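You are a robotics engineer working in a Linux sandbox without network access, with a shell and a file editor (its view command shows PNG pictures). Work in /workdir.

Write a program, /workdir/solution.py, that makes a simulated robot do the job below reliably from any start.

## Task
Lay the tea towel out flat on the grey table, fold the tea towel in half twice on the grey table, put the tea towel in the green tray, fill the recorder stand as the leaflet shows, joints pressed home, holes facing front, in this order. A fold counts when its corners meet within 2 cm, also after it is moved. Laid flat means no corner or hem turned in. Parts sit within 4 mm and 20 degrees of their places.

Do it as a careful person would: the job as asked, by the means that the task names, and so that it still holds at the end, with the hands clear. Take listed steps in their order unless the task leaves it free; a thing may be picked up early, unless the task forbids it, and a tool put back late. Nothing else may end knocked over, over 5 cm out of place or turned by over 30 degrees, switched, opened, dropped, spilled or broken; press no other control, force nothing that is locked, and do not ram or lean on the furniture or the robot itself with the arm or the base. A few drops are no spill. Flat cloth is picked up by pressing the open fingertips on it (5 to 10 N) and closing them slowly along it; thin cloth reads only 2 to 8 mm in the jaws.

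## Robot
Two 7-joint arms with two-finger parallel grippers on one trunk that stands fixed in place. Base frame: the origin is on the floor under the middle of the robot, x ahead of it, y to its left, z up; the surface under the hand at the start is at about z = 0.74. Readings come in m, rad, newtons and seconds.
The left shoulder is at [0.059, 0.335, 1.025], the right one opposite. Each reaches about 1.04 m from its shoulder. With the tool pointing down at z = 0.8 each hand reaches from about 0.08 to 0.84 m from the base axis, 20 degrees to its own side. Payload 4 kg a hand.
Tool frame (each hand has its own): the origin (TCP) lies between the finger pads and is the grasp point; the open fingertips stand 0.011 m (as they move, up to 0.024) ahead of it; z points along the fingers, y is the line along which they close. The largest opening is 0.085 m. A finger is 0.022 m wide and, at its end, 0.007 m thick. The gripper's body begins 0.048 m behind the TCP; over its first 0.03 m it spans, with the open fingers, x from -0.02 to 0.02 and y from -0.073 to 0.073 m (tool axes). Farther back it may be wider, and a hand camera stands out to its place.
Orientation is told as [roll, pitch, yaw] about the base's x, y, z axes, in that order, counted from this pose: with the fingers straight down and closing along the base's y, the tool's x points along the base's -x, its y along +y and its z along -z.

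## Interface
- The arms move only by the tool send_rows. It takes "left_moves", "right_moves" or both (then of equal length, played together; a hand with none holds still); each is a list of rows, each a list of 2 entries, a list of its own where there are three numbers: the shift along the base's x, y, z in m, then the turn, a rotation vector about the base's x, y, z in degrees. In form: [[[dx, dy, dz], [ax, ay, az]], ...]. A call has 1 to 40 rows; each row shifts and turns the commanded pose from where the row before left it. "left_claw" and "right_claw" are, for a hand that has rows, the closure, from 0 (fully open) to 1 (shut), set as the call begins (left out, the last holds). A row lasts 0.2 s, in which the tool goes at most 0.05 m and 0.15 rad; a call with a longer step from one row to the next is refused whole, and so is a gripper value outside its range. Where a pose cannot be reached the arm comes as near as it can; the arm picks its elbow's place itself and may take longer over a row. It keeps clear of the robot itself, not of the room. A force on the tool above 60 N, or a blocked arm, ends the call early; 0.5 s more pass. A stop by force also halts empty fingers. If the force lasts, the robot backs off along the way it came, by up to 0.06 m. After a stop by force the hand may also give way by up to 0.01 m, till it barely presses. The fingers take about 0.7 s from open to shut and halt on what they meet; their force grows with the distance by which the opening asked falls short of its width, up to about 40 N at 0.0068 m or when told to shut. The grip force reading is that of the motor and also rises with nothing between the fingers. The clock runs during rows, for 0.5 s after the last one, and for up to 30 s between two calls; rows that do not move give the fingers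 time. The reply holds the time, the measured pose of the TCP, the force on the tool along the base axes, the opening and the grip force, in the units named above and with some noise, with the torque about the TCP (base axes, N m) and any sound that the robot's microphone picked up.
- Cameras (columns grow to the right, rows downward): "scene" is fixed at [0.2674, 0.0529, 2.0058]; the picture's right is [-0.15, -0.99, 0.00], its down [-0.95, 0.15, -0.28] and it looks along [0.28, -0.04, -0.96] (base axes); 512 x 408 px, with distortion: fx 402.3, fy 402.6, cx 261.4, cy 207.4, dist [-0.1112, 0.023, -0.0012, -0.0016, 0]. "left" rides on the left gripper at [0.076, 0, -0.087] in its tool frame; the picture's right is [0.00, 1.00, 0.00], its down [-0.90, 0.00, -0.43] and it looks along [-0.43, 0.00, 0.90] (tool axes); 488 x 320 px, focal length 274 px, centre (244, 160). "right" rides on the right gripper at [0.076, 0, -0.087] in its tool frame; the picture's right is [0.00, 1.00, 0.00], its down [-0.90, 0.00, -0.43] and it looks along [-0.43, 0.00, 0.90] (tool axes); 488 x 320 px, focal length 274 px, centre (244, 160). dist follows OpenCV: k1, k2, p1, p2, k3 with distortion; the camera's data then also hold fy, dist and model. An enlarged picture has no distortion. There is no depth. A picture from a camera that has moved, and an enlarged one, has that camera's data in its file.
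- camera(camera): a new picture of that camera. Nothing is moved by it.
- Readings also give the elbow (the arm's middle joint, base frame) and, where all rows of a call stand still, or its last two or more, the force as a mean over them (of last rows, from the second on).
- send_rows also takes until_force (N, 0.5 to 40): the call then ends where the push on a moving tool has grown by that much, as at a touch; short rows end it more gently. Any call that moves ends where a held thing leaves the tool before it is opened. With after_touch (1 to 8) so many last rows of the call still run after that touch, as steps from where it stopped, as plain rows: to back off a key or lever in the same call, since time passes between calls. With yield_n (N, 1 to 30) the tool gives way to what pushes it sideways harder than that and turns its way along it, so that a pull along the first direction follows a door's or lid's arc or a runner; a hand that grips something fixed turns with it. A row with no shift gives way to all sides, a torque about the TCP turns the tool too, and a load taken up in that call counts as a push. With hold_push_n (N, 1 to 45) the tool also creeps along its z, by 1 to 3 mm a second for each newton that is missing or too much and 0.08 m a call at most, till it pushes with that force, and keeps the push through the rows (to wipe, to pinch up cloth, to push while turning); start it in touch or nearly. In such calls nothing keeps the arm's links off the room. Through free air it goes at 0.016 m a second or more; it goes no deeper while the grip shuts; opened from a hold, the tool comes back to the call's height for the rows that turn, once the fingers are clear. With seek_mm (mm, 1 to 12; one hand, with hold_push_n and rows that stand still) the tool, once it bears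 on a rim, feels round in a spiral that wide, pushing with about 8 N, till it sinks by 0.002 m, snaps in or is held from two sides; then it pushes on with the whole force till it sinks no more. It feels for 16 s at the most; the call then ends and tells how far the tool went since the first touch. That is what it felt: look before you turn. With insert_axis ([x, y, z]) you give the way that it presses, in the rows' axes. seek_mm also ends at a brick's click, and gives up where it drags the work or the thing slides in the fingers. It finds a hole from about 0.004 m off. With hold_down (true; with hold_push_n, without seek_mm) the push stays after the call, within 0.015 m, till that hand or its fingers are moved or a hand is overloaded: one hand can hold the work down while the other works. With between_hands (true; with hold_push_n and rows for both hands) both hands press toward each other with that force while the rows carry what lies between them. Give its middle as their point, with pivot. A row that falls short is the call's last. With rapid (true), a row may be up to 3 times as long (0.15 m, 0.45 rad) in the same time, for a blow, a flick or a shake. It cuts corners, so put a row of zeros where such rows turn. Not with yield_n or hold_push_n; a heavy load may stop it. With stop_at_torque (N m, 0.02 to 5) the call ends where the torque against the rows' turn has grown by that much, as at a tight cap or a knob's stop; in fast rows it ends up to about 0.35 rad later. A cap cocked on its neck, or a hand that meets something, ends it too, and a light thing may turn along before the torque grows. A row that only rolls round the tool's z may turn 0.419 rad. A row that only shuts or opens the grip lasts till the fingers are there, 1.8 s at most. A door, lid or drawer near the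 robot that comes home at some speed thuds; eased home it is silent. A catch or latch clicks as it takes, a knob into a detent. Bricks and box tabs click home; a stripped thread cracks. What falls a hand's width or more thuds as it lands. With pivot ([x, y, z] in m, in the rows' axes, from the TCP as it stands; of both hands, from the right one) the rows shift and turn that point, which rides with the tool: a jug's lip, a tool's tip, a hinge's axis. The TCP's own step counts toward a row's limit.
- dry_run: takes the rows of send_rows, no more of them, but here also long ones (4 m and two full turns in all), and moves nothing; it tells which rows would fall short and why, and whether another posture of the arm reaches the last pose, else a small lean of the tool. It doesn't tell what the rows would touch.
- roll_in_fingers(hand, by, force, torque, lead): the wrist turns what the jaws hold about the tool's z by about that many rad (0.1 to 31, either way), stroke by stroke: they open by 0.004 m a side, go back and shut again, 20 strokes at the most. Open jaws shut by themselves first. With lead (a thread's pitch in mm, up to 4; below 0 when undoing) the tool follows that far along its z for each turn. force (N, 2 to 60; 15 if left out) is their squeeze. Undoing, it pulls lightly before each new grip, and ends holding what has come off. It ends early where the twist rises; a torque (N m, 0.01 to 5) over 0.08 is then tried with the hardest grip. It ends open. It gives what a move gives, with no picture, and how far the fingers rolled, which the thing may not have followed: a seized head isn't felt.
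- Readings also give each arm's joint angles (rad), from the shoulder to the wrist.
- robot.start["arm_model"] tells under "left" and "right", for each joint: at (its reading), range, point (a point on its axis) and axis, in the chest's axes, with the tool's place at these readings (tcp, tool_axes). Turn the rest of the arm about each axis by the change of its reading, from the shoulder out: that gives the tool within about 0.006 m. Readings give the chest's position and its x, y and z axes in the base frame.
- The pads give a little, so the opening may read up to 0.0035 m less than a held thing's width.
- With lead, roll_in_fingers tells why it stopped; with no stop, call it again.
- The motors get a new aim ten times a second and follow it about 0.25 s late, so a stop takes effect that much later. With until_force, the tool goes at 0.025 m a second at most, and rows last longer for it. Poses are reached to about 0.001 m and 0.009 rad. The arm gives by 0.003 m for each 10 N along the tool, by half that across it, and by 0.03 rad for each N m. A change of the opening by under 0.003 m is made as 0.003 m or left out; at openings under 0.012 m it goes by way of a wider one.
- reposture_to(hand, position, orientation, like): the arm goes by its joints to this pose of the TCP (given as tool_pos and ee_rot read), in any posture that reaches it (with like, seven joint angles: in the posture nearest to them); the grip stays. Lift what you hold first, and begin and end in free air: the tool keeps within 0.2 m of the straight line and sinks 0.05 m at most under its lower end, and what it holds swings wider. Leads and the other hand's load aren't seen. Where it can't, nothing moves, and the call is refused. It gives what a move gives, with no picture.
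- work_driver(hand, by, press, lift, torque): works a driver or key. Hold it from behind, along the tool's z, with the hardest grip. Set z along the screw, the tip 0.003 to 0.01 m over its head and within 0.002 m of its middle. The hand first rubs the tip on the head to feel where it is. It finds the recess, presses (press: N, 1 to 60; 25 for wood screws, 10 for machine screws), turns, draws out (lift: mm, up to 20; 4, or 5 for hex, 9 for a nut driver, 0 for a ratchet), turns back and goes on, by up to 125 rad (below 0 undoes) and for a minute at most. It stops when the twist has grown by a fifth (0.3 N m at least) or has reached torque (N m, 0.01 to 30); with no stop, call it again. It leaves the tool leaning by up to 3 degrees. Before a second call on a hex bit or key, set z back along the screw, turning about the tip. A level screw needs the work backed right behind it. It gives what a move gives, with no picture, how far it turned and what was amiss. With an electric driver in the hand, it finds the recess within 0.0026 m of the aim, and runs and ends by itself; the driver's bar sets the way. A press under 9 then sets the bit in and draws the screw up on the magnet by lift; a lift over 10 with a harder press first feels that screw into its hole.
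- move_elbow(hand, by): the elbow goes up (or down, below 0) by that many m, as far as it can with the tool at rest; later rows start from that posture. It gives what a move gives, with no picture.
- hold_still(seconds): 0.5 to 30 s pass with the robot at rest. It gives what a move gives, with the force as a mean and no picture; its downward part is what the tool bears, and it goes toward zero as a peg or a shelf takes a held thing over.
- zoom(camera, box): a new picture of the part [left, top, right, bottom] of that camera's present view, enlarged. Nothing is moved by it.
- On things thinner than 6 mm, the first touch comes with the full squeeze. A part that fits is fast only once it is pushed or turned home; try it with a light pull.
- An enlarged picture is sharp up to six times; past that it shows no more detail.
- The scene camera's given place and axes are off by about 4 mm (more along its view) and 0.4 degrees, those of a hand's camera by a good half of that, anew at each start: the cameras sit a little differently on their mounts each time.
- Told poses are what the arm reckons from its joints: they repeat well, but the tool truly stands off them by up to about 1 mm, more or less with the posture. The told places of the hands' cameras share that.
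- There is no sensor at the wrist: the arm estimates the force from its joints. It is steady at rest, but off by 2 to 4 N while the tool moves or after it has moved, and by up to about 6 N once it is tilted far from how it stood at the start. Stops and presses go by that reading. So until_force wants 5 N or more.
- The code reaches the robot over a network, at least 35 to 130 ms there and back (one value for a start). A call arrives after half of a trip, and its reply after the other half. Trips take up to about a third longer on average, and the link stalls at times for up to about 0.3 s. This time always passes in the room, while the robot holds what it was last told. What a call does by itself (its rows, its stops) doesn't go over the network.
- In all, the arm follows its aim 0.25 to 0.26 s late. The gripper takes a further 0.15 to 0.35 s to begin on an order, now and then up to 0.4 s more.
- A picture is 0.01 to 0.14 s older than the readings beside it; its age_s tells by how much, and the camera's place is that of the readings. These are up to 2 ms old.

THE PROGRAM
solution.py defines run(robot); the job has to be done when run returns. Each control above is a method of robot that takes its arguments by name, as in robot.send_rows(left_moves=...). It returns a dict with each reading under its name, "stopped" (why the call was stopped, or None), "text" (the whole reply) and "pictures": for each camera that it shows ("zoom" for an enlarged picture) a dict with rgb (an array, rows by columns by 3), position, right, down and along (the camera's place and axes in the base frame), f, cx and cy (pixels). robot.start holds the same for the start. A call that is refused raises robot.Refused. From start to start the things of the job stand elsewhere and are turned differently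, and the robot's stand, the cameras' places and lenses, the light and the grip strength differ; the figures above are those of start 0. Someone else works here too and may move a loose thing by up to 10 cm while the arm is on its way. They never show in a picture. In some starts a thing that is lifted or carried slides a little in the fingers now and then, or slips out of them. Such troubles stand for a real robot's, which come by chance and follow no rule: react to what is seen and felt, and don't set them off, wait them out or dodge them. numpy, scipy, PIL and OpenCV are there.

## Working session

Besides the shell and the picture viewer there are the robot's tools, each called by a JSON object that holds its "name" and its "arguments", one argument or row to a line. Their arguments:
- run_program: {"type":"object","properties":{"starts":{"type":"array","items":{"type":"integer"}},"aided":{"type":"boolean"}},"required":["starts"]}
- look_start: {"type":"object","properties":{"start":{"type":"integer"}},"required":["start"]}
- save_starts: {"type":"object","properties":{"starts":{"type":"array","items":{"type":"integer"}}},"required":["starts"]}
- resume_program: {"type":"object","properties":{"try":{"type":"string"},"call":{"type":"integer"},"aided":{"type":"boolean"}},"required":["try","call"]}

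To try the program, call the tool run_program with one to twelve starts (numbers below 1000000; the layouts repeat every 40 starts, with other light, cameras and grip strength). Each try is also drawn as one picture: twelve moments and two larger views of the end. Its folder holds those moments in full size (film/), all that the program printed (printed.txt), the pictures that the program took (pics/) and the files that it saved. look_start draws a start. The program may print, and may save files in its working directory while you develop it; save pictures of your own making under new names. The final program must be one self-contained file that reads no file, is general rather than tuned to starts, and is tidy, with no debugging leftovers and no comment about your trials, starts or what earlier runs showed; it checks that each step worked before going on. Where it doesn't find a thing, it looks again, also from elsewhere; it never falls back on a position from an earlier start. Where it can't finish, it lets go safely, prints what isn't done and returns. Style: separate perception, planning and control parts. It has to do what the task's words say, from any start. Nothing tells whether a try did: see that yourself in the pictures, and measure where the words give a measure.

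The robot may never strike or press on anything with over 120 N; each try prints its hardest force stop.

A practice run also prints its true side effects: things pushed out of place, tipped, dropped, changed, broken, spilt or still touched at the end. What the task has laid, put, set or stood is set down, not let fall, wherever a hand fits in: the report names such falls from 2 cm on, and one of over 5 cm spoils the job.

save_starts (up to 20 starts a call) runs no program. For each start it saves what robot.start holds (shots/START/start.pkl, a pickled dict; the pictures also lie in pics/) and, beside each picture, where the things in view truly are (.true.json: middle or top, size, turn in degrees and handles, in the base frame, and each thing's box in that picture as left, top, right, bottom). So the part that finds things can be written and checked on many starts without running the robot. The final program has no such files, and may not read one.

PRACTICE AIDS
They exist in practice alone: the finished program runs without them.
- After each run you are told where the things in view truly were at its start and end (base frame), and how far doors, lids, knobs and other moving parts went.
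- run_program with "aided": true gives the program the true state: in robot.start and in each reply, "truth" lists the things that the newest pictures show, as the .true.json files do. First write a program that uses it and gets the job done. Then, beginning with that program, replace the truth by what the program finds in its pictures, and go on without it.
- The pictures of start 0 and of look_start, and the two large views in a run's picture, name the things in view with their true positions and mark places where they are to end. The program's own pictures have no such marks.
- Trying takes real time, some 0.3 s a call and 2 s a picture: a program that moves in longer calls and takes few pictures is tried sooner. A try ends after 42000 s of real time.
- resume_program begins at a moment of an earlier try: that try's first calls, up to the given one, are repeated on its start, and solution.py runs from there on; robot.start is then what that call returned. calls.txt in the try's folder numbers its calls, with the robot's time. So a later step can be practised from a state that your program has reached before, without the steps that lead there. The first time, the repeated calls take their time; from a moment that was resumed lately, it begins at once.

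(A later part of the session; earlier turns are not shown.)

```bash
cd /workdir && ls && wc -l src/*.py && ls runs | tail -15
```

```text
__pycache__
dev
pics
runs
shots
solution.py
src
start0
view
    90 src/00_head.py
   132 src/10_picture.py
   176 src/20_scene.py
   195 src/30_towel.py
   261 src/40_parts.py
   272 src/50_reach.py
    52 src/55_scene.py
   439 src/60_cloth.py
   202 src/65_grasps.py
   133 src/70_arms.py
    62 src/75_survey.py
   522 src/80_towel.py
   373 src/90_recorder.py
    25 src/99_run.py
  2934 total
105_start189
106_start182
107_start179
108_start182
108_start201
108_start203
108_start204
108_start205
108_start206
108_start207
108_start208
108_start209
108_start210
108_start211
108_start212
```

```bash
cd /workdir && cat src/80_towel.py
```

```text
STANDBY = Pose([0.42, -0.37, 1.1], 180)
STROKE, LIGHT_PRESS, PRESS, FIRM_PRESS, HARD_PRESS = 4, 6, 8, 11, 16
LEAST_GAP = {1: 0.0007, 2: 0.002, 4: 0.0037}
EVENLY = dict.fromkeys(HANDS, np.zeros(2))


class TowelJob(Worker):
    """Lays the towel out, folds it twice and puts it in the tray."""

    def __init__(self, arms, scene):
        super().__init__(arms, scene)
        self.lane = towel_lane(scene)
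        self.lane_y = scene.table.local(self.lane.origin)[1]
        self.ledge, self.pinch_press, self.rounds_left = None, PRESS, 13
        self.place = self.lane.world([0.27, -0.08])

    def run(self):
        """Returns what is left undone."""
        home, undone = self.scene.tray, ['the towel does not lie folded in the tray', 'the tray is not back in its place']
        try:
            self.fold_into_tray()
            undone.pop(0)
            self.slide_tray(home)
        except Trouble as trouble:
            with contextlib.suppress(Trouble):
                self.let_go()
            return [f'{" and ".join(undone)} ({trouble})']
        return []

    def fold_into_tray(self, tries=4):
        """Goes through all steps, and begins anew where one of them fails."""
        for attempt in range(1, tries + 1):
            try:
                self.let_go()
                self.slide_tray(tray_berth(self.scene.table))
                if attempt > 1 and self.see().openness < 0.4:
                    self.shake_out()
                self.fold_once(self.square_up(self.spread()))
                self.stow(self.fold_again())
                if attempt == 1 and getattr(self, 'again', 0): log('TROUBLE again'); continue  # DBG
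                return
            except Trouble as trouble:
                log('TROUBLE', trouble)  # DBG
                if self.arms.calls > getattr(self, 'cap', 350): raise  # DBG
                if attempt == tries or not self.rounds_left:
                    raise

    def withdraw_right(self):
        left, right = (self.arms.pose(hand) for hand in HANDS)
        if left.p[1] - right.p[1] < ELBOW_ROOM:
            self.travel('left', beside(left, right))
        if not self.arms.arrived({'right': STANDBY}):
            self.travel('right', STANDBY)

    def see(self, size=0.6, distance=0.52):
        """Looks at the towel from above, and again where it is if the picture does not show all of it."""
        self.withdraw_right()
        elsewhere, in_part = [self.scene.table.world([-0.05, y]) for y in (0.05, 0.3, -0.15)], False
        for _ in range(6):
            target = at_height(self.place - 0.1 * size * self.lane.axes[0], CLOTH_Z)
            above = self.look('left', target, 180, 0, distance, size)
            towel = above and Towel([above], Frame(self.place, self.lane.angle))
            if towel and towel.area > 0.01:
                self.place = towel.centre
                if in_part or above.shows(above.pixels(at_height(self.place + 1.04 * (towel.outline - self.place), CLOTH_Z))).all():
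                    self.tell(towel)  # DBG
                    return towel
                in_part = True
            elif elsewhere:
                self.place = elsewhere.pop(0)
            size, distance = 0.6, 0.54
        raise Trouble('the towel was not found')

    def tell(self, towel):  # DBG
        s, T = towel.sheet(), self.arms.truth.get('tea towel'); log('SEE area', towel.area, 'sides', s.sides, 'fault', s.fault, 'skew', towel.skew())  # DBG
        if T: C = np.array(T['own_corners']); log('TRUE open', T['lies_open'], 'top', T['top_z'], '03 12 01 23 02 13', [int(1000 * length(C[i] - C[j])) for i, j in ((0, 3), (1, 2), (0, 1), (2, 3), (0, 2), (1, 3))])  # DBG
  # DBG
    def see_hems(self, towel):
        """The short hems of the towel just seen; a second look from aside gives the heights of its tips."""
        pose, target, turn = self.arms.pose('left'), at_height(towel.centre, CLOTH_Z), turned([1, 0, 0], -16)
        aside = Pose.of(target + turn @ (pose.p - target), turn @ pose.axes)
        if towel.aside is None and in_reach('left', aside):
            self.arms.go({'left': aside})
            towel.aside = self.arms.close_up('left', target, 0.5)
        for h in short_hems(towel, self.lane).values() if not hasattr(towel, 'told') else (): towel.told = 1; log('HEM', h.facing, h.whole or h.surer, round(h.merit, 1), 'x', round(self.lane.local(h.frame.origin)[0], 2), round(wrap(h.frame.angle - self.lane.angle)), [(round(c.inward), round(c.sharp, 1)) for c in map(h.corners.get, HANDS)], 'off', [int(1000 * np.linalg.norm(np.array(self.arms.truth['tea towel']['own_corners'])[:, :2] - c.tip, axis=1).min()) for c in map(h.corners.get, HANDS) if self.arms.truth])  # DBG
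        return short_hems(towel, self.lane)

    def slide_tray(self, goal):
        """Slides the tray by its rim, first across the table and then along it, or back the same way."""
        table = self.scene.table
        for _ in range(4):
            tray = self.see_tray()
            if length(tray.origin - goal.origin) < 0.015 and abs(tray.angle - goal.angle) < 6:
                return
            inner, outer = sorted((table.local(frame.origin) for frame in (tray, goal)), key=lambda place: place[1])
            poses = tray_slide([tray, Frame(table.world([inner[0], outer[1]]), table.angle), goal])
            self.travel('left', poses[0].backed(0.05), but='tray', opening=0.03)
            if not self.arms.move({'left': poses[0]}, until_force=10):
                self.arms.stay(['left'], opening=0)
                if self.arms.gap('left') > 0.0008:
                    self.arms.move(*({'left': pose} for pose in poses[1:]), step=0.02)
                    self.scene.tray = goal
                self.arms.stay(['left'], opening=0.02)
            self.lift_off(['left'])
        raise Trouble('the tray did not slide')

    def see_tray(self):
        self.withdraw_right()
        for place, distance in ((self.scene.tray.origin, 0.48), (self.scene.table.world([-0.08, 0.38]), 0.58)):
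            picture = self.look('left', at_height(place, TABLE_Z), 180, 0, distance)
            tray = picture and find_tray([picture], self.scene.table)
            log('tray', tray, self.arms.truth.get('green tray', {}).get('centre'))  # DBG
            if tray:
                self.scene.tray = tray
                return tray
        raise Trouble('the tray was not found')

    def lift_off(self, hands, by=0.06):
        self.arms.move({hand: self.arms.pose(hand).backed(by) for hand in hands}, step=0.02)

    def press(self, poses, opening, force):
        self.descend(poses, opening)
        return self.bear_down(poses, force)

    def bear_down(self, hands, force):
        """Presses the fingertips on the cloth; returns that force as the arms read it, for their readings are off."""
        readings = {hand: force + float(np.clip(self.arms.force(hand)[2], 0, 4)) for hand in hands}
        self.arms.stay(hands, 3, hold_push_n=min(readings.values()))
        return readings

    def descend(self, poses, opening):
        """Brings the fingertips down to the cloth."""
        poses = {hand: pose.backed(finger_reach(opening) - finger_reach(0)) for hand, pose in poses.items()}
        above = {hand: pose.backed(0.08) for hand, pose in poses.items()}
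        left, right = above.get('left', REST['left']), above.get('right', STANDBY)
        self.travel('left', beside(left, right), opening=opening)
        if 'right' in poses:
            self.travel('right', right, hand_balls(opening), opening=opening)
        self.arms.move(above, poses, step=0.025)
        if not self.arms.arrived(poses, 0.03):
            raise Trouble('a hand did not get down to the towel')

    def work_jaws(self, toward, start, end, force):
        """Closes or opens pressing jaws slowly. The finger on the side that `toward` points to, if any, stays in its place."""
        openings = np.linspace(start, end, int(abs(end - start) / 0.012) + 2)
        for before, opening in zip(openings, openings[1:]):
            rows = {hand: [[[*(way * (before - opening) / 4), 0], [0, 0, 0]]] * 2 for hand, way in toward.items()}
            self.arms.send(rows, opening=opening, hold_push_n=force)

    def drag(self, legs, opening=DRAG_OPENING, force=LIGHT_PRESS):
        """Presses the fingertips on the cloth, slides them through the legs and lifts them off; a hand that stays presses harder."""
        if legs is None:
            raise Trouble('the towel cannot be slid from where it lies')
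        readings = self.press(legs[0], opening, force)
        for hand in legs[0].keys() - legs[1].keys():
            self.arms.stay([hand], 3, hold_push_n=FIRM_PRESS)
        sunk = {hand: self.arms.pose(hand).p - pose.p for hand, pose in legs[0].items()}
        self.arms.move(*({hand: leg[hand].shifted(sunk[hand]) for hand in leg} for leg in legs[1:]), step=0.01, rest=1,
                       hold_push_n=float(np.mean([readings[hand] for hand in legs[1]])))
        self.lift_off(legs[0])
        self.place = np.mean([pose.p[:2] for pose in legs[-1].values()], 0)

    def carry(self, legs, step):
        """Takes hanging cloth through the legs; if it slips from one hand, the other still lays it down."""
        try:
            self.arms.go(*legs, step=step)
        except Trouble as trouble:
            log('TROUBLE carrying', trouble)  # DBG
            apart = [sum(length(self.arms.pose(hand).p - pose.p) for hand, pose in leg.items()) for leg in legs]
            self.arms.go(*legs[int(np.argmin(apart)):], step=step)

    def let_go(self):
        """Lowers whatever hangs from the hands onto the lane, opens them and lifts them off."""
        poses = {hand: self.arms.pose(hand) for hand in HANDS if self.arms.gap(hand) < 0.015}
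        if any(self.arms.gap(hand) > 0.0008 and pose.p[2] > TOUCH_Z + 0.06 for hand, pose in poses.items()):
            shift = at_height(self.lane.world([0.25, 0]), TOUCH_Z + 0.03) - np.mean([pose.p for pose in poses.values()], 0)
            self.arms.move({hand: pose.shifted(shift) for hand, pose in poses.items()}, step=0.025)
        self.arms.stay(HANDS, opening=0.04)
        low = [hand for hand in HANDS if self.arms.pose(hand).p[2] < TOUCH_Z + 0.05]
        if low:
            self.lift_off(low)

    def shake_out(self):
        """Lets the towel hang from a single corner, so that its folds fall open, and lays it down."""
        self.lay_out(any_corner(self.see(), self.lane, self.scene.obstacles('tray')), 1)

    def spread(self):
        """Lays the towel out by its short hems in turn, and tidies it, until it lies flat; returns it as seen then.

        A tip that stays turned in all the same lies underneath, so the towel is turned over to get at it.
        """
        towel, far_favour, in_vain = self.see(), 1.2, 0
        while self.rounds_left:
            if self.arms.calls > getattr(self, 'cap', 350) + 100: break  # DBG
            in_vain += self.__dict__.pop('vain', 0)  # DBG
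            self.rounds_left -= 1
            try:
                facing = self.take_up(towel, far_favour, in_vain == 2)
                if in_vain == 2:
                    towel, far_favour = self.see(), -2.2 * facing
                else:
                    towel, far_favour = self.iron(self.smooth(facing)), np.clip(far_favour - 1.7 * facing, -2.2, 2.9)
            except Trouble as trouble:
                log('TROUBLE spreading', trouble)  # DBG
                self.let_go()
                towel, far_favour = self.see(), -far_favour
            if towel.is_flat():
                log('FLAT')  # DBG
                return towel
            in_vain = in_vain + 1 if towel.is_open() and in_vain < 2 else 0
        raise Trouble('the towel does not lie flat')

    def take_up(self, towel, far_favour, turn_over):
        """Brings the better short hem into place and lays the towel out by it; returns the way that it then faces."""
        straightened = shifted = False
        stuck = set()
        for keep in (2, 2, 2, -3, 3, 3, 3):
            hems = [hem for hem in self.see_hems(towel).values() if hem.facing not in stuck]
            hem = max(hems, key=lambda hem: hem.merit + far_favour * (hem.facing > 0), default=None)
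            if hem is None:
                break
            ready = hem.lies_ready(towel, self.lane) or (straightened and (was_whole or not hem.whole))
            grips, way = ready and hem.grips(towel, self.scene.obstacles()), -hem.facing if turn_over else hem.facing
            if not (grips and laying(grips, way, self.lane)):
                straightened = self.bring(towel, hem, shifted)
            elif self.lay_out(grips, way):
                log('HEM ->', way, 'over' if turn_over else 'laid')  # DBG
                return way
            else:
                log('HEM ->', hem.facing, 'miss')  # DBG
                straightened = False
            before, towel = towel, self.see()
            far_favour, shifted, was_whole = keep * hem.facing, not straightened, hem.whole
            if towel.lies_like(before) and (ready or shifted):
                stuck.add(hem.facing)
                straightened = False
        self.shake_out()
        log('HEM ->', 1, 'shaken')  # DBG
        return 1

    def bring(self, towel, hem, shifted):
        """Draws the hem straight within reach, or first shifts all the towel; returns whether it did the former."""
        lane, facing, obstacles = self.lane, hem.facing, self.scene.obstacles()
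        x, askew = hem.place_on(lane)
        opened, farthest = hem.ends_open(towel, lane), hem_line(lane)
        if opened and facing > 0 and not hem.lies_ready(towel, lane):
            start = towel.centre - 0.07 * lane.axes[0]
            self.drag(dragging(start, start + (farthest + 0.04 - x) * lane.axes[0], 0, obstacles))
            self.place = lane.world([0.18, 0])
            log('HEM ->', facing, 'towed')  # DBG
            return False
        limits = (0.28, farthest + 0.06 * opened) if facing > 0 else (HEM_MARGIN, 0.1)
        goal = Frame(lane.world([np.clip(x + 0.03 * facing, *limits), 0]), lane.angle)
        legs, turn = hem.straightening(goal, obstacles), np.clip(askew, -20, 35) - askew
        if legs and -50 < askew < 100 and (opened or shifted or hem.has_room(goal)):
            self.drag(legs, 0)
            self.place = goal.world([-0.17 * facing, 0])
            log('HEM ->', facing, 'straightened' if hem.whole else 'pulled')  # DBG
            return True
        self.drag(dragging(towel.centre, hem.making_room(goal, towel.centre, turn), turn, obstacles))
        log('HEM ->', facing, 'shifted')  # DBG
        return False

    def smooth(self, facing):
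        """Draws the hem that was held to its place, then strokes out the near hem and draws the other; returns the towel as seen then."""
        towel = self.see()
        for way, hand in ((facing, None), (-1, 'left'), (-1, 'right'), (-facing, None)):
            hem = not towel.is_flat() and self.see_hems(towel).get(way)
            if hem and (self.stroke(hem, hand) if hand else self.draw_home(towel, hem)):
                log('HEM ->', way, hand or 'drawn')  # DBG
                self.place = self.lane.world([HEM_MARGIN + HALF_SIZE[0], 0])
                towel = self.see()
        return towel

    def stroke(self, hem, hand):
        legs = hem.is_pleated() and hem.stroking(hand, self.scene.obstacles())
        if legs:
            self.drag(legs, 0, STROKE)
        return bool(legs)

    def draw_home(self, towel, hem):
        goal, obstacles = hem.home(self.lane), self.scene.obstacles()
        legs, opening = hem.whole and hem.straightening(goal, obstacles), 0
        if not legs and hem.facing > 0 and self.lane.local(towel.outline)[:, 0].min() < 0.01:
            legs, opening = dragging(*(frame.world([-0.05, 0]) for frame in (hem.frame, goal)), 0, obstacles), DRAG_OPENING
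        if legs:
            self.drag(legs, opening)
        return bool(legs)

    def iron(self, towel):
        """Pushes over the tips that stand up from the open towel and presses them flat; returns it as seen then."""
        for least, corner in itertools.product((0.0055, 0.0075), range(4)):
            legs = towel.is_open() and towel.bluntness()[corner] > least and ironing(towel.sheet(), corner, self.scene.obstacles())
            if legs:
                self.iron_tip(legs)
                log('HEM ->', 1 if corner in (0, 3) else -1, 'iro' + 'LLRR'[corner])  # DBG
                towel = self.see()
        return towel

    def iron_tip(self, legs):
        self.descend(legs[0], 0)
        self.arms.move(legs[1], step=0.008)
        self.arms.stay(legs[1], 7, hold_push_n=FIRM_PRESS)
        self.lift_off(legs[1])

    def lay_out(self, grips, facing):
        """Pinches the towel's edge, lifts it, lays it along the lane and lets the edge out; returns whether the pinches held."""
        hands, legs = list(grips), laying(grips, facing, self.lane)
        inward = {hand: heading(grip.inward) for hand, grip in grips.items()}
        self.press({hand: grip.pose for hand, grip in grips.items()}, PINCH_OPENING, self.pinch_press)
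        self.work_jaws(inward, PINCH_OPENING, 0, self.pinch_press)
        self.lift_off(hands, 0.05)
        held = all(map(self.holds, hands))
        if held:
            self.carry(legs[:3], 0.025)
            self.arms.stay(hands, 3)
            self.spy()  # DBG
            self.carry(legs[3:], 0.025)
            inward = {hand: heading(self.lane.angle + 90 + 90 * facing + wrap(grip.laid_inward, 90)) for hand, grip in grips.items()}
        else:
            self.arms.move({hand: self.arms.pose(hand).at_z(TOUCH_Z + 0.004) for hand in hands}, step=0.02)
        self.arms.stay(hands, 3, hold_push_n=LIGHT_PRESS)
        self.work_jaws(inward, 0, PINCH_OPENING, LIGHT_PRESS)
        self.lift_off(hands)
        self.place, self.pinch_press = self.lane.world([0.2, 0]), PRESS if held else FIRM_PRESS
        return held

    def square_up(self, towel):
        """Pulls the weave square, for the corners of a skewed towel cannot meet."""
        for _ in range(3):
            legs = abs(towel.skew()) > 0.006 and squaring(towel, self.scene.obstacles())
            if legs:
                self.drag(legs, 0, FIRM_PRESS)
                towel = self.see()
        return towel.sheet()

    def fold_once(self, sheet):
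        """Lifts the towel's middle line so that the halves hang together, and lays it down; the right hand keeps its grip."""
        legs = self.take_crease(sheet)
        self.lift_off(HANDS, 0.02)
        self.carry(legs[1:7], 0.02)
        self.arms.stay(HANDS, 3)
        self.carry(legs[7:], 0.015)
        self.arms.stay(['left'], opening=0.04)
        self.lift_off(['left'])

    def take_crease(self, sheet):
        """Pinches a ridge at both ends of the middle line, again if one is amiss; returns the legs of the fold."""
        for _ in range(3):
            legs = folding(sheet, self.lane, self.scene.obstacles())
            self.press(legs[0], CREASE_OPENING, HARD_PRESS)
            self.work_jaws(EVENLY, CREASE_OPENING, 0.012, HARD_PRESS)
            self.lift_off(HANDS, 0.008)
            self.arms.stay(HANDS, 2, opening=0)
            for hand in HANDS: self.peek(hand)  # DBG
            if all(0.001 < self.arms.gap(hand) < 0.0045 for hand in HANDS):
                return legs
            self.arms.stay(HANDS, 5, opening=0.01, hold_push_n=FIRM_PRESS)
            self.work_jaws(EVENLY, 0.01, CREASE_OPENING + 0.006, FIRM_PRESS)
            self.lift_off(HANDS)
            sheet = self.see().sheet()
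        raise Trouble('the middle of the towel could not be pinched')

    def peek(self, hand, size=.12): self.arms.close_up(hand, self.arms.pose(hand).backed(-.015).p, size)  # DBG
  # DBG
    def lower_crease(self):
        """Brings the right hand down to the table with the crease; returns where the halved towel lies, reckoned from it."""
        right = self.arms.pose('right')
        tip = right.backed(-FINGERTIP).p
        self.arms.move({'right': right.shifted(at_height(0.006 * self.lane.axes[0], TABLE_Z + TOUCHING + 0.003 - tip[2]))}, step=0.01)
        return Frame(Frame(tip[:2], self.lane.angle).world([0.024, -CREASE_INSET['right']] + HALF_SIZE * [-0.5, 0.5]), self.lane.angle)

    def slide_half(self, start, goal):
        """Slides the halved towel with the left hand pressing on it and the right one gripping its crease."""
        legs = turning(start, goal, self.arms.pose('right'), self.scene.obstacles())
        self.arms.move({'left': legs[0]['left'].backed(0.06)}, opening=DRAG_OPENING)
        self.arms.move({'left': legs[0]['left'].backed(finger_reach(DRAG_OPENING) - finger_reach(0))}, step=0.025)
        self.arms.stay(['left'], 3, hold_push_n=PRESS)
        sunk = self.arms.pose('left').p - legs[0]['left'].p
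        self.arms.move(*({**leg, 'left': leg['left'].shifted(sunk)} for leg in legs[1:]), step=0.01, rest=1)
        self.lift_off(['left'])
        if not self.holds('right'):
            raise Trouble('the crease has slipped out of the fingers')

    def slide_quarter(self, start, goal):
        self.drag(dragging(start.origin, goal.origin, goal.angle - start.angle, self.scene.obstacles()))
        self.withdraw_right()

    def holds(self, hand, layers=1):
        return self.arms.gap(hand) > LEAST_GAP[layers]

    def tips(self, frame):
        return {hand: frame.local(self.arms.pose(hand).backed(-finger_reach(0)).p) for hand in HANDS}

    def take_corners(self, slide, place, stack):
        """Takes the corners at the ledge with the left hand, and slides the towel first if need be; returns it as seen then."""
        deeper = 0
        for _ in range(8):
            picture = self.look('left', at_height(place.origin, CLOTH_Z), 270, 15, 0.42, stack.size.max() + 0.07)
            towel = picture and Towel([picture], Frame(place.origin, self.lane.angle))
            if not (towel and towel.area > 0.01 and towel.sheet().measures(stack.size, 0.045, 0.022)):
                break
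            sheet = towel.sheet().unbent(1.015 * stack.size[1])
            miss = [-stack.overhang - deeper, 0] - self.ledge.local(sheet.corners[1])
            log('NOTE ledge', (1000 * self.ledge.local(sheet.corners)).round().astype(int).tolist(), 'CALLS', self.arms.calls); self.tell(towel)  # DBG
            if (np.abs(miss) > [0.004, 0.025]).any():
                place = Frame(sheet.frame.origin + miss @ self.ledge.axes, place.angle)
                slide(Frame(sheet.frame.origin, place.angle), place)
                continue
            self.scoop(sheet, stack.depth + deeper)
            if self.holds('left', stack.layers if deeper < 0.007 else 1):
                return sheet
            self.slip_out({'left': self.arms.pose('left')})
            deeper += 0.004
        raise Trouble('the corners of the towel could not be taken')

    def left_side(self, sheet):
        """The frame along the towel's left side where that crosses the table's edge."""
        far, near = self.ledge.local(sheet.corners[:2])
        return Frame(self.ledge.world([0, np.interp(0, *zip(near, far))]), self.ledge.angle + bearing(far - near))

    def scoop(self, sheet, depth):
        edge = Frame(self.left_side(sheet).origin, self.ledge.angle)
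        lifting, shutting = scooping(edge, depth)
        self.arms.go({'left': side_pose('left', edge, (0.1, 0.04, 0.2))}, {'left': lifting[0]}, opening=SCOOP_OPENING)
        self.arms.move(*({'left': pose} for pose in lifting[1:3]), step=0.008); self.peek('left'); lifting = lifting[2:]  # DBG
        self.arms.move(*({'left': pose} for pose in lifting[1:]), step=0.008)
        self.peek('left')  # DBG
        for opening, pose in shutting.items():
            self.arms.move({'left': pose}, step=0.003, opening=opening)
        self.peek('left')  # DBG

    def slip_out(self, poses):
        """Opens hands that lean in from their sides and draws their lower fingers out from under the cloth."""
        parted = {hand: pose.shifted(0.006 * np.sign(pose.axes[2, 1]) * pose.axes[:, 1]) for hand, pose in poses.items()}
        self.arms.move(parted, opening=0.016, rest=2)
        self.arms.move({hand: pose.shifted(at_height(0.025 * SIDE[hand] * self.ledge.axes[1], 0.008))
                        for hand, pose in parted.items()}, step=0.006)
        self.lift_off(poses, 0.08)
        self.arms.move({hand: Pose(self.arms.pose(hand).p, 180 + 90 * SIDE[hand]) for hand in poses})

    def fold_again(self):
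        """Turns one end of the halved towel over onto the other, holding it at both sides; returns the towel as seen then."""
        self.ledge = ledge(self.scene.table, max(self.lane_y + 0.08, 0.22))
        place = Frame(at_ledge(self.ledge, HALF), self.ledge.angle - 90)
        self.slide_half(self.lower_crease(), place)
        sheet = self.take_corners(self.slide_half, place, HALF)
        edge = self.left_side(sheet)
        tips, (far_left, _, _, far_right) = self.tips(edge), edge.local(sheet.corners)
        legs = flipping(edge, tips, {'left': far_left[0] - 0.014, 'right': far_right[0] - 0.005 - CREASE_INSET['right']})
        log('NOTE aim 0 0 true', (1000 * (edge.local(np.array(self.arms.truth['tea towel']['own_corners'])) - far_left)).round().tolist() if self.arms.truth else '')  # DBG
        self.arms.move(*legs, step=0.015, rest=1)
        for hand in HANDS: self.peek(hand, .2)  # DBG
        self.slip_out(legs[-1])
        self.place = edge.world([0.2, -0.1])
        return self.see_folded()

    def see_folded(self):
        """The twice folded towel's outline, which is too large if the corners do not meet."""
        sheet = self.see(0.34, 0.48).sheet()
        if not sheet.measures(QUARTER_SIZE, 0.032, 0.018):
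            raise Trouble('the corners do not meet')
        return sheet

    def stow(self, sheet):
        """Slides the hems out over the table's edge and the tray in behind, lifts the towel by its hems and lays it in."""
        edge = self.ledge = ledge(self.scene.table, self.lane_y + 0.035)
        place = Frame(at_ledge(edge, QUARTER), edge.angle + 90)
        self.slide_quarter(sheet.frame, place)
        self.slide_tray(Frame(place.origin + 0.26 * edge.axes[0], edge.angle))
        sheet = self.take_corners(self.slide_quarter, place, QUARTER)
        self.nip(*nipping(edge, sheet.corners[2]))
        legs = stowing(edge, self.tips(edge), edge.local(self.scene.tray.origin) - edge.local(sheet.frame.origin))
        self.carry(legs[:5], 0.015)
        self.arms.stay(HANDS, 2)
        self.spy()  # DBG
        self.carry(legs[5:], 0.015)
        together = self.holds('left', QUARTER.layers)
        self.arms.move({hand: pose.shifted(-0.008 * SIDE[hand] * pose.axes[:, 1]) for hand, pose in legs[-1].items()},
                       opening=0.025, rest=2)
        self.lift_off(HANDS, 0.08)
        self.place = self.scene.tray.origin
        if not together:
            raise Trouble('the corners have come apart')
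        self.settle()

    def settle(self):
        """Slides the folded towel to the middle of the tray unless it lies within the rim, and presses its corners together."""
        for _ in range(3):
            tray, sheet = self.see_tray(), self.see(0.34, 0.48).sheet()
            if box_distance(*tray.local(sheet.corners).T, TRAY_SIZE).max() < 0:
                for legs in filter(None, (ironing(sheet, corner, self.scene.obstacles('tray'), 0.011, 0.035) for corner in (0, 1))):
                    self.iron_tip(legs)
                return self.see_folded()
            turn = wrap(tray.angle - sheet.frame.angle, 45)
            self.drag(dragging(sheet.frame.origin, tray.origin, turn, self.scene.obstacles('tray')))
        raise Trouble('the towel hangs over the rim')

    def nip(self, pose, excess):
        """Takes the overhanging end of the second crease with the right hand; an end that droops is first drawn in."""
        inward = self.ledge.axes[0]
        self.travel('right', pose.shifted([0, -0.08, 0.06]), hand_balls(NIP_OPENING), opening=NIP_OPENING)
        for draw, force in ((excess, PRESS), (0.003, FIRM_PRESS), (0.006, FIRM_PRESS), (0.008, HARD_PRESS)):
            start, opening = pose.shifted(-draw / 2 * inward), NIP_OPENING + draw
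            self.arms.move({'right': start.backed(0.035)}, {'right': start}, step=0.015, opening=opening)
            reading = self.bear_down(['right'], force)['right']
            if draw:
                self.arms.move({'right': self.arms.pose('right').shifted(draw * inward)}, step=0.004, hold_push_n=reading)
            self.work_jaws({'right': inward}, opening, 0, reading)
            self.lift_off(['right'], 0.012)
            self.peek('right')  # DBG
            if self.holds('right'):
                return
        raise Trouble('the crease could not be taken')

    def spy(self):  # DBG
        arms = self.arms; r = arms.robot; c = r.camera(camera='scene')['pictures']['scene']; arms.calls += 1  # DBG
        d = np.mean([arms.pose(h).p for h in HANDS if arms.gap(h) < .014 or h == 'left'], 0); d[2] = (d[2] + .74) / 2; h = d[2] - .62; d = d - c['position']  # DBG
        u, v = np.array([c['cx'], c['cy']]) + c['f'] * np.array([d @ c['right'], d @ c['down']]) / (d @ c['along']); h *= c['f'] / (d @ c['along']); H, W = c['rgb'].shape[:2]  # DBG
        with contextlib.suppress(Exception): arms.keep('scene', r.zoom(camera='scene', box=[int(np.clip(a, 0, m)) for a, m in zip((u - 1.3 * h, v - h, u + 1.3 * h, v + h), (W, H, W, H))]))  # DBG
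```

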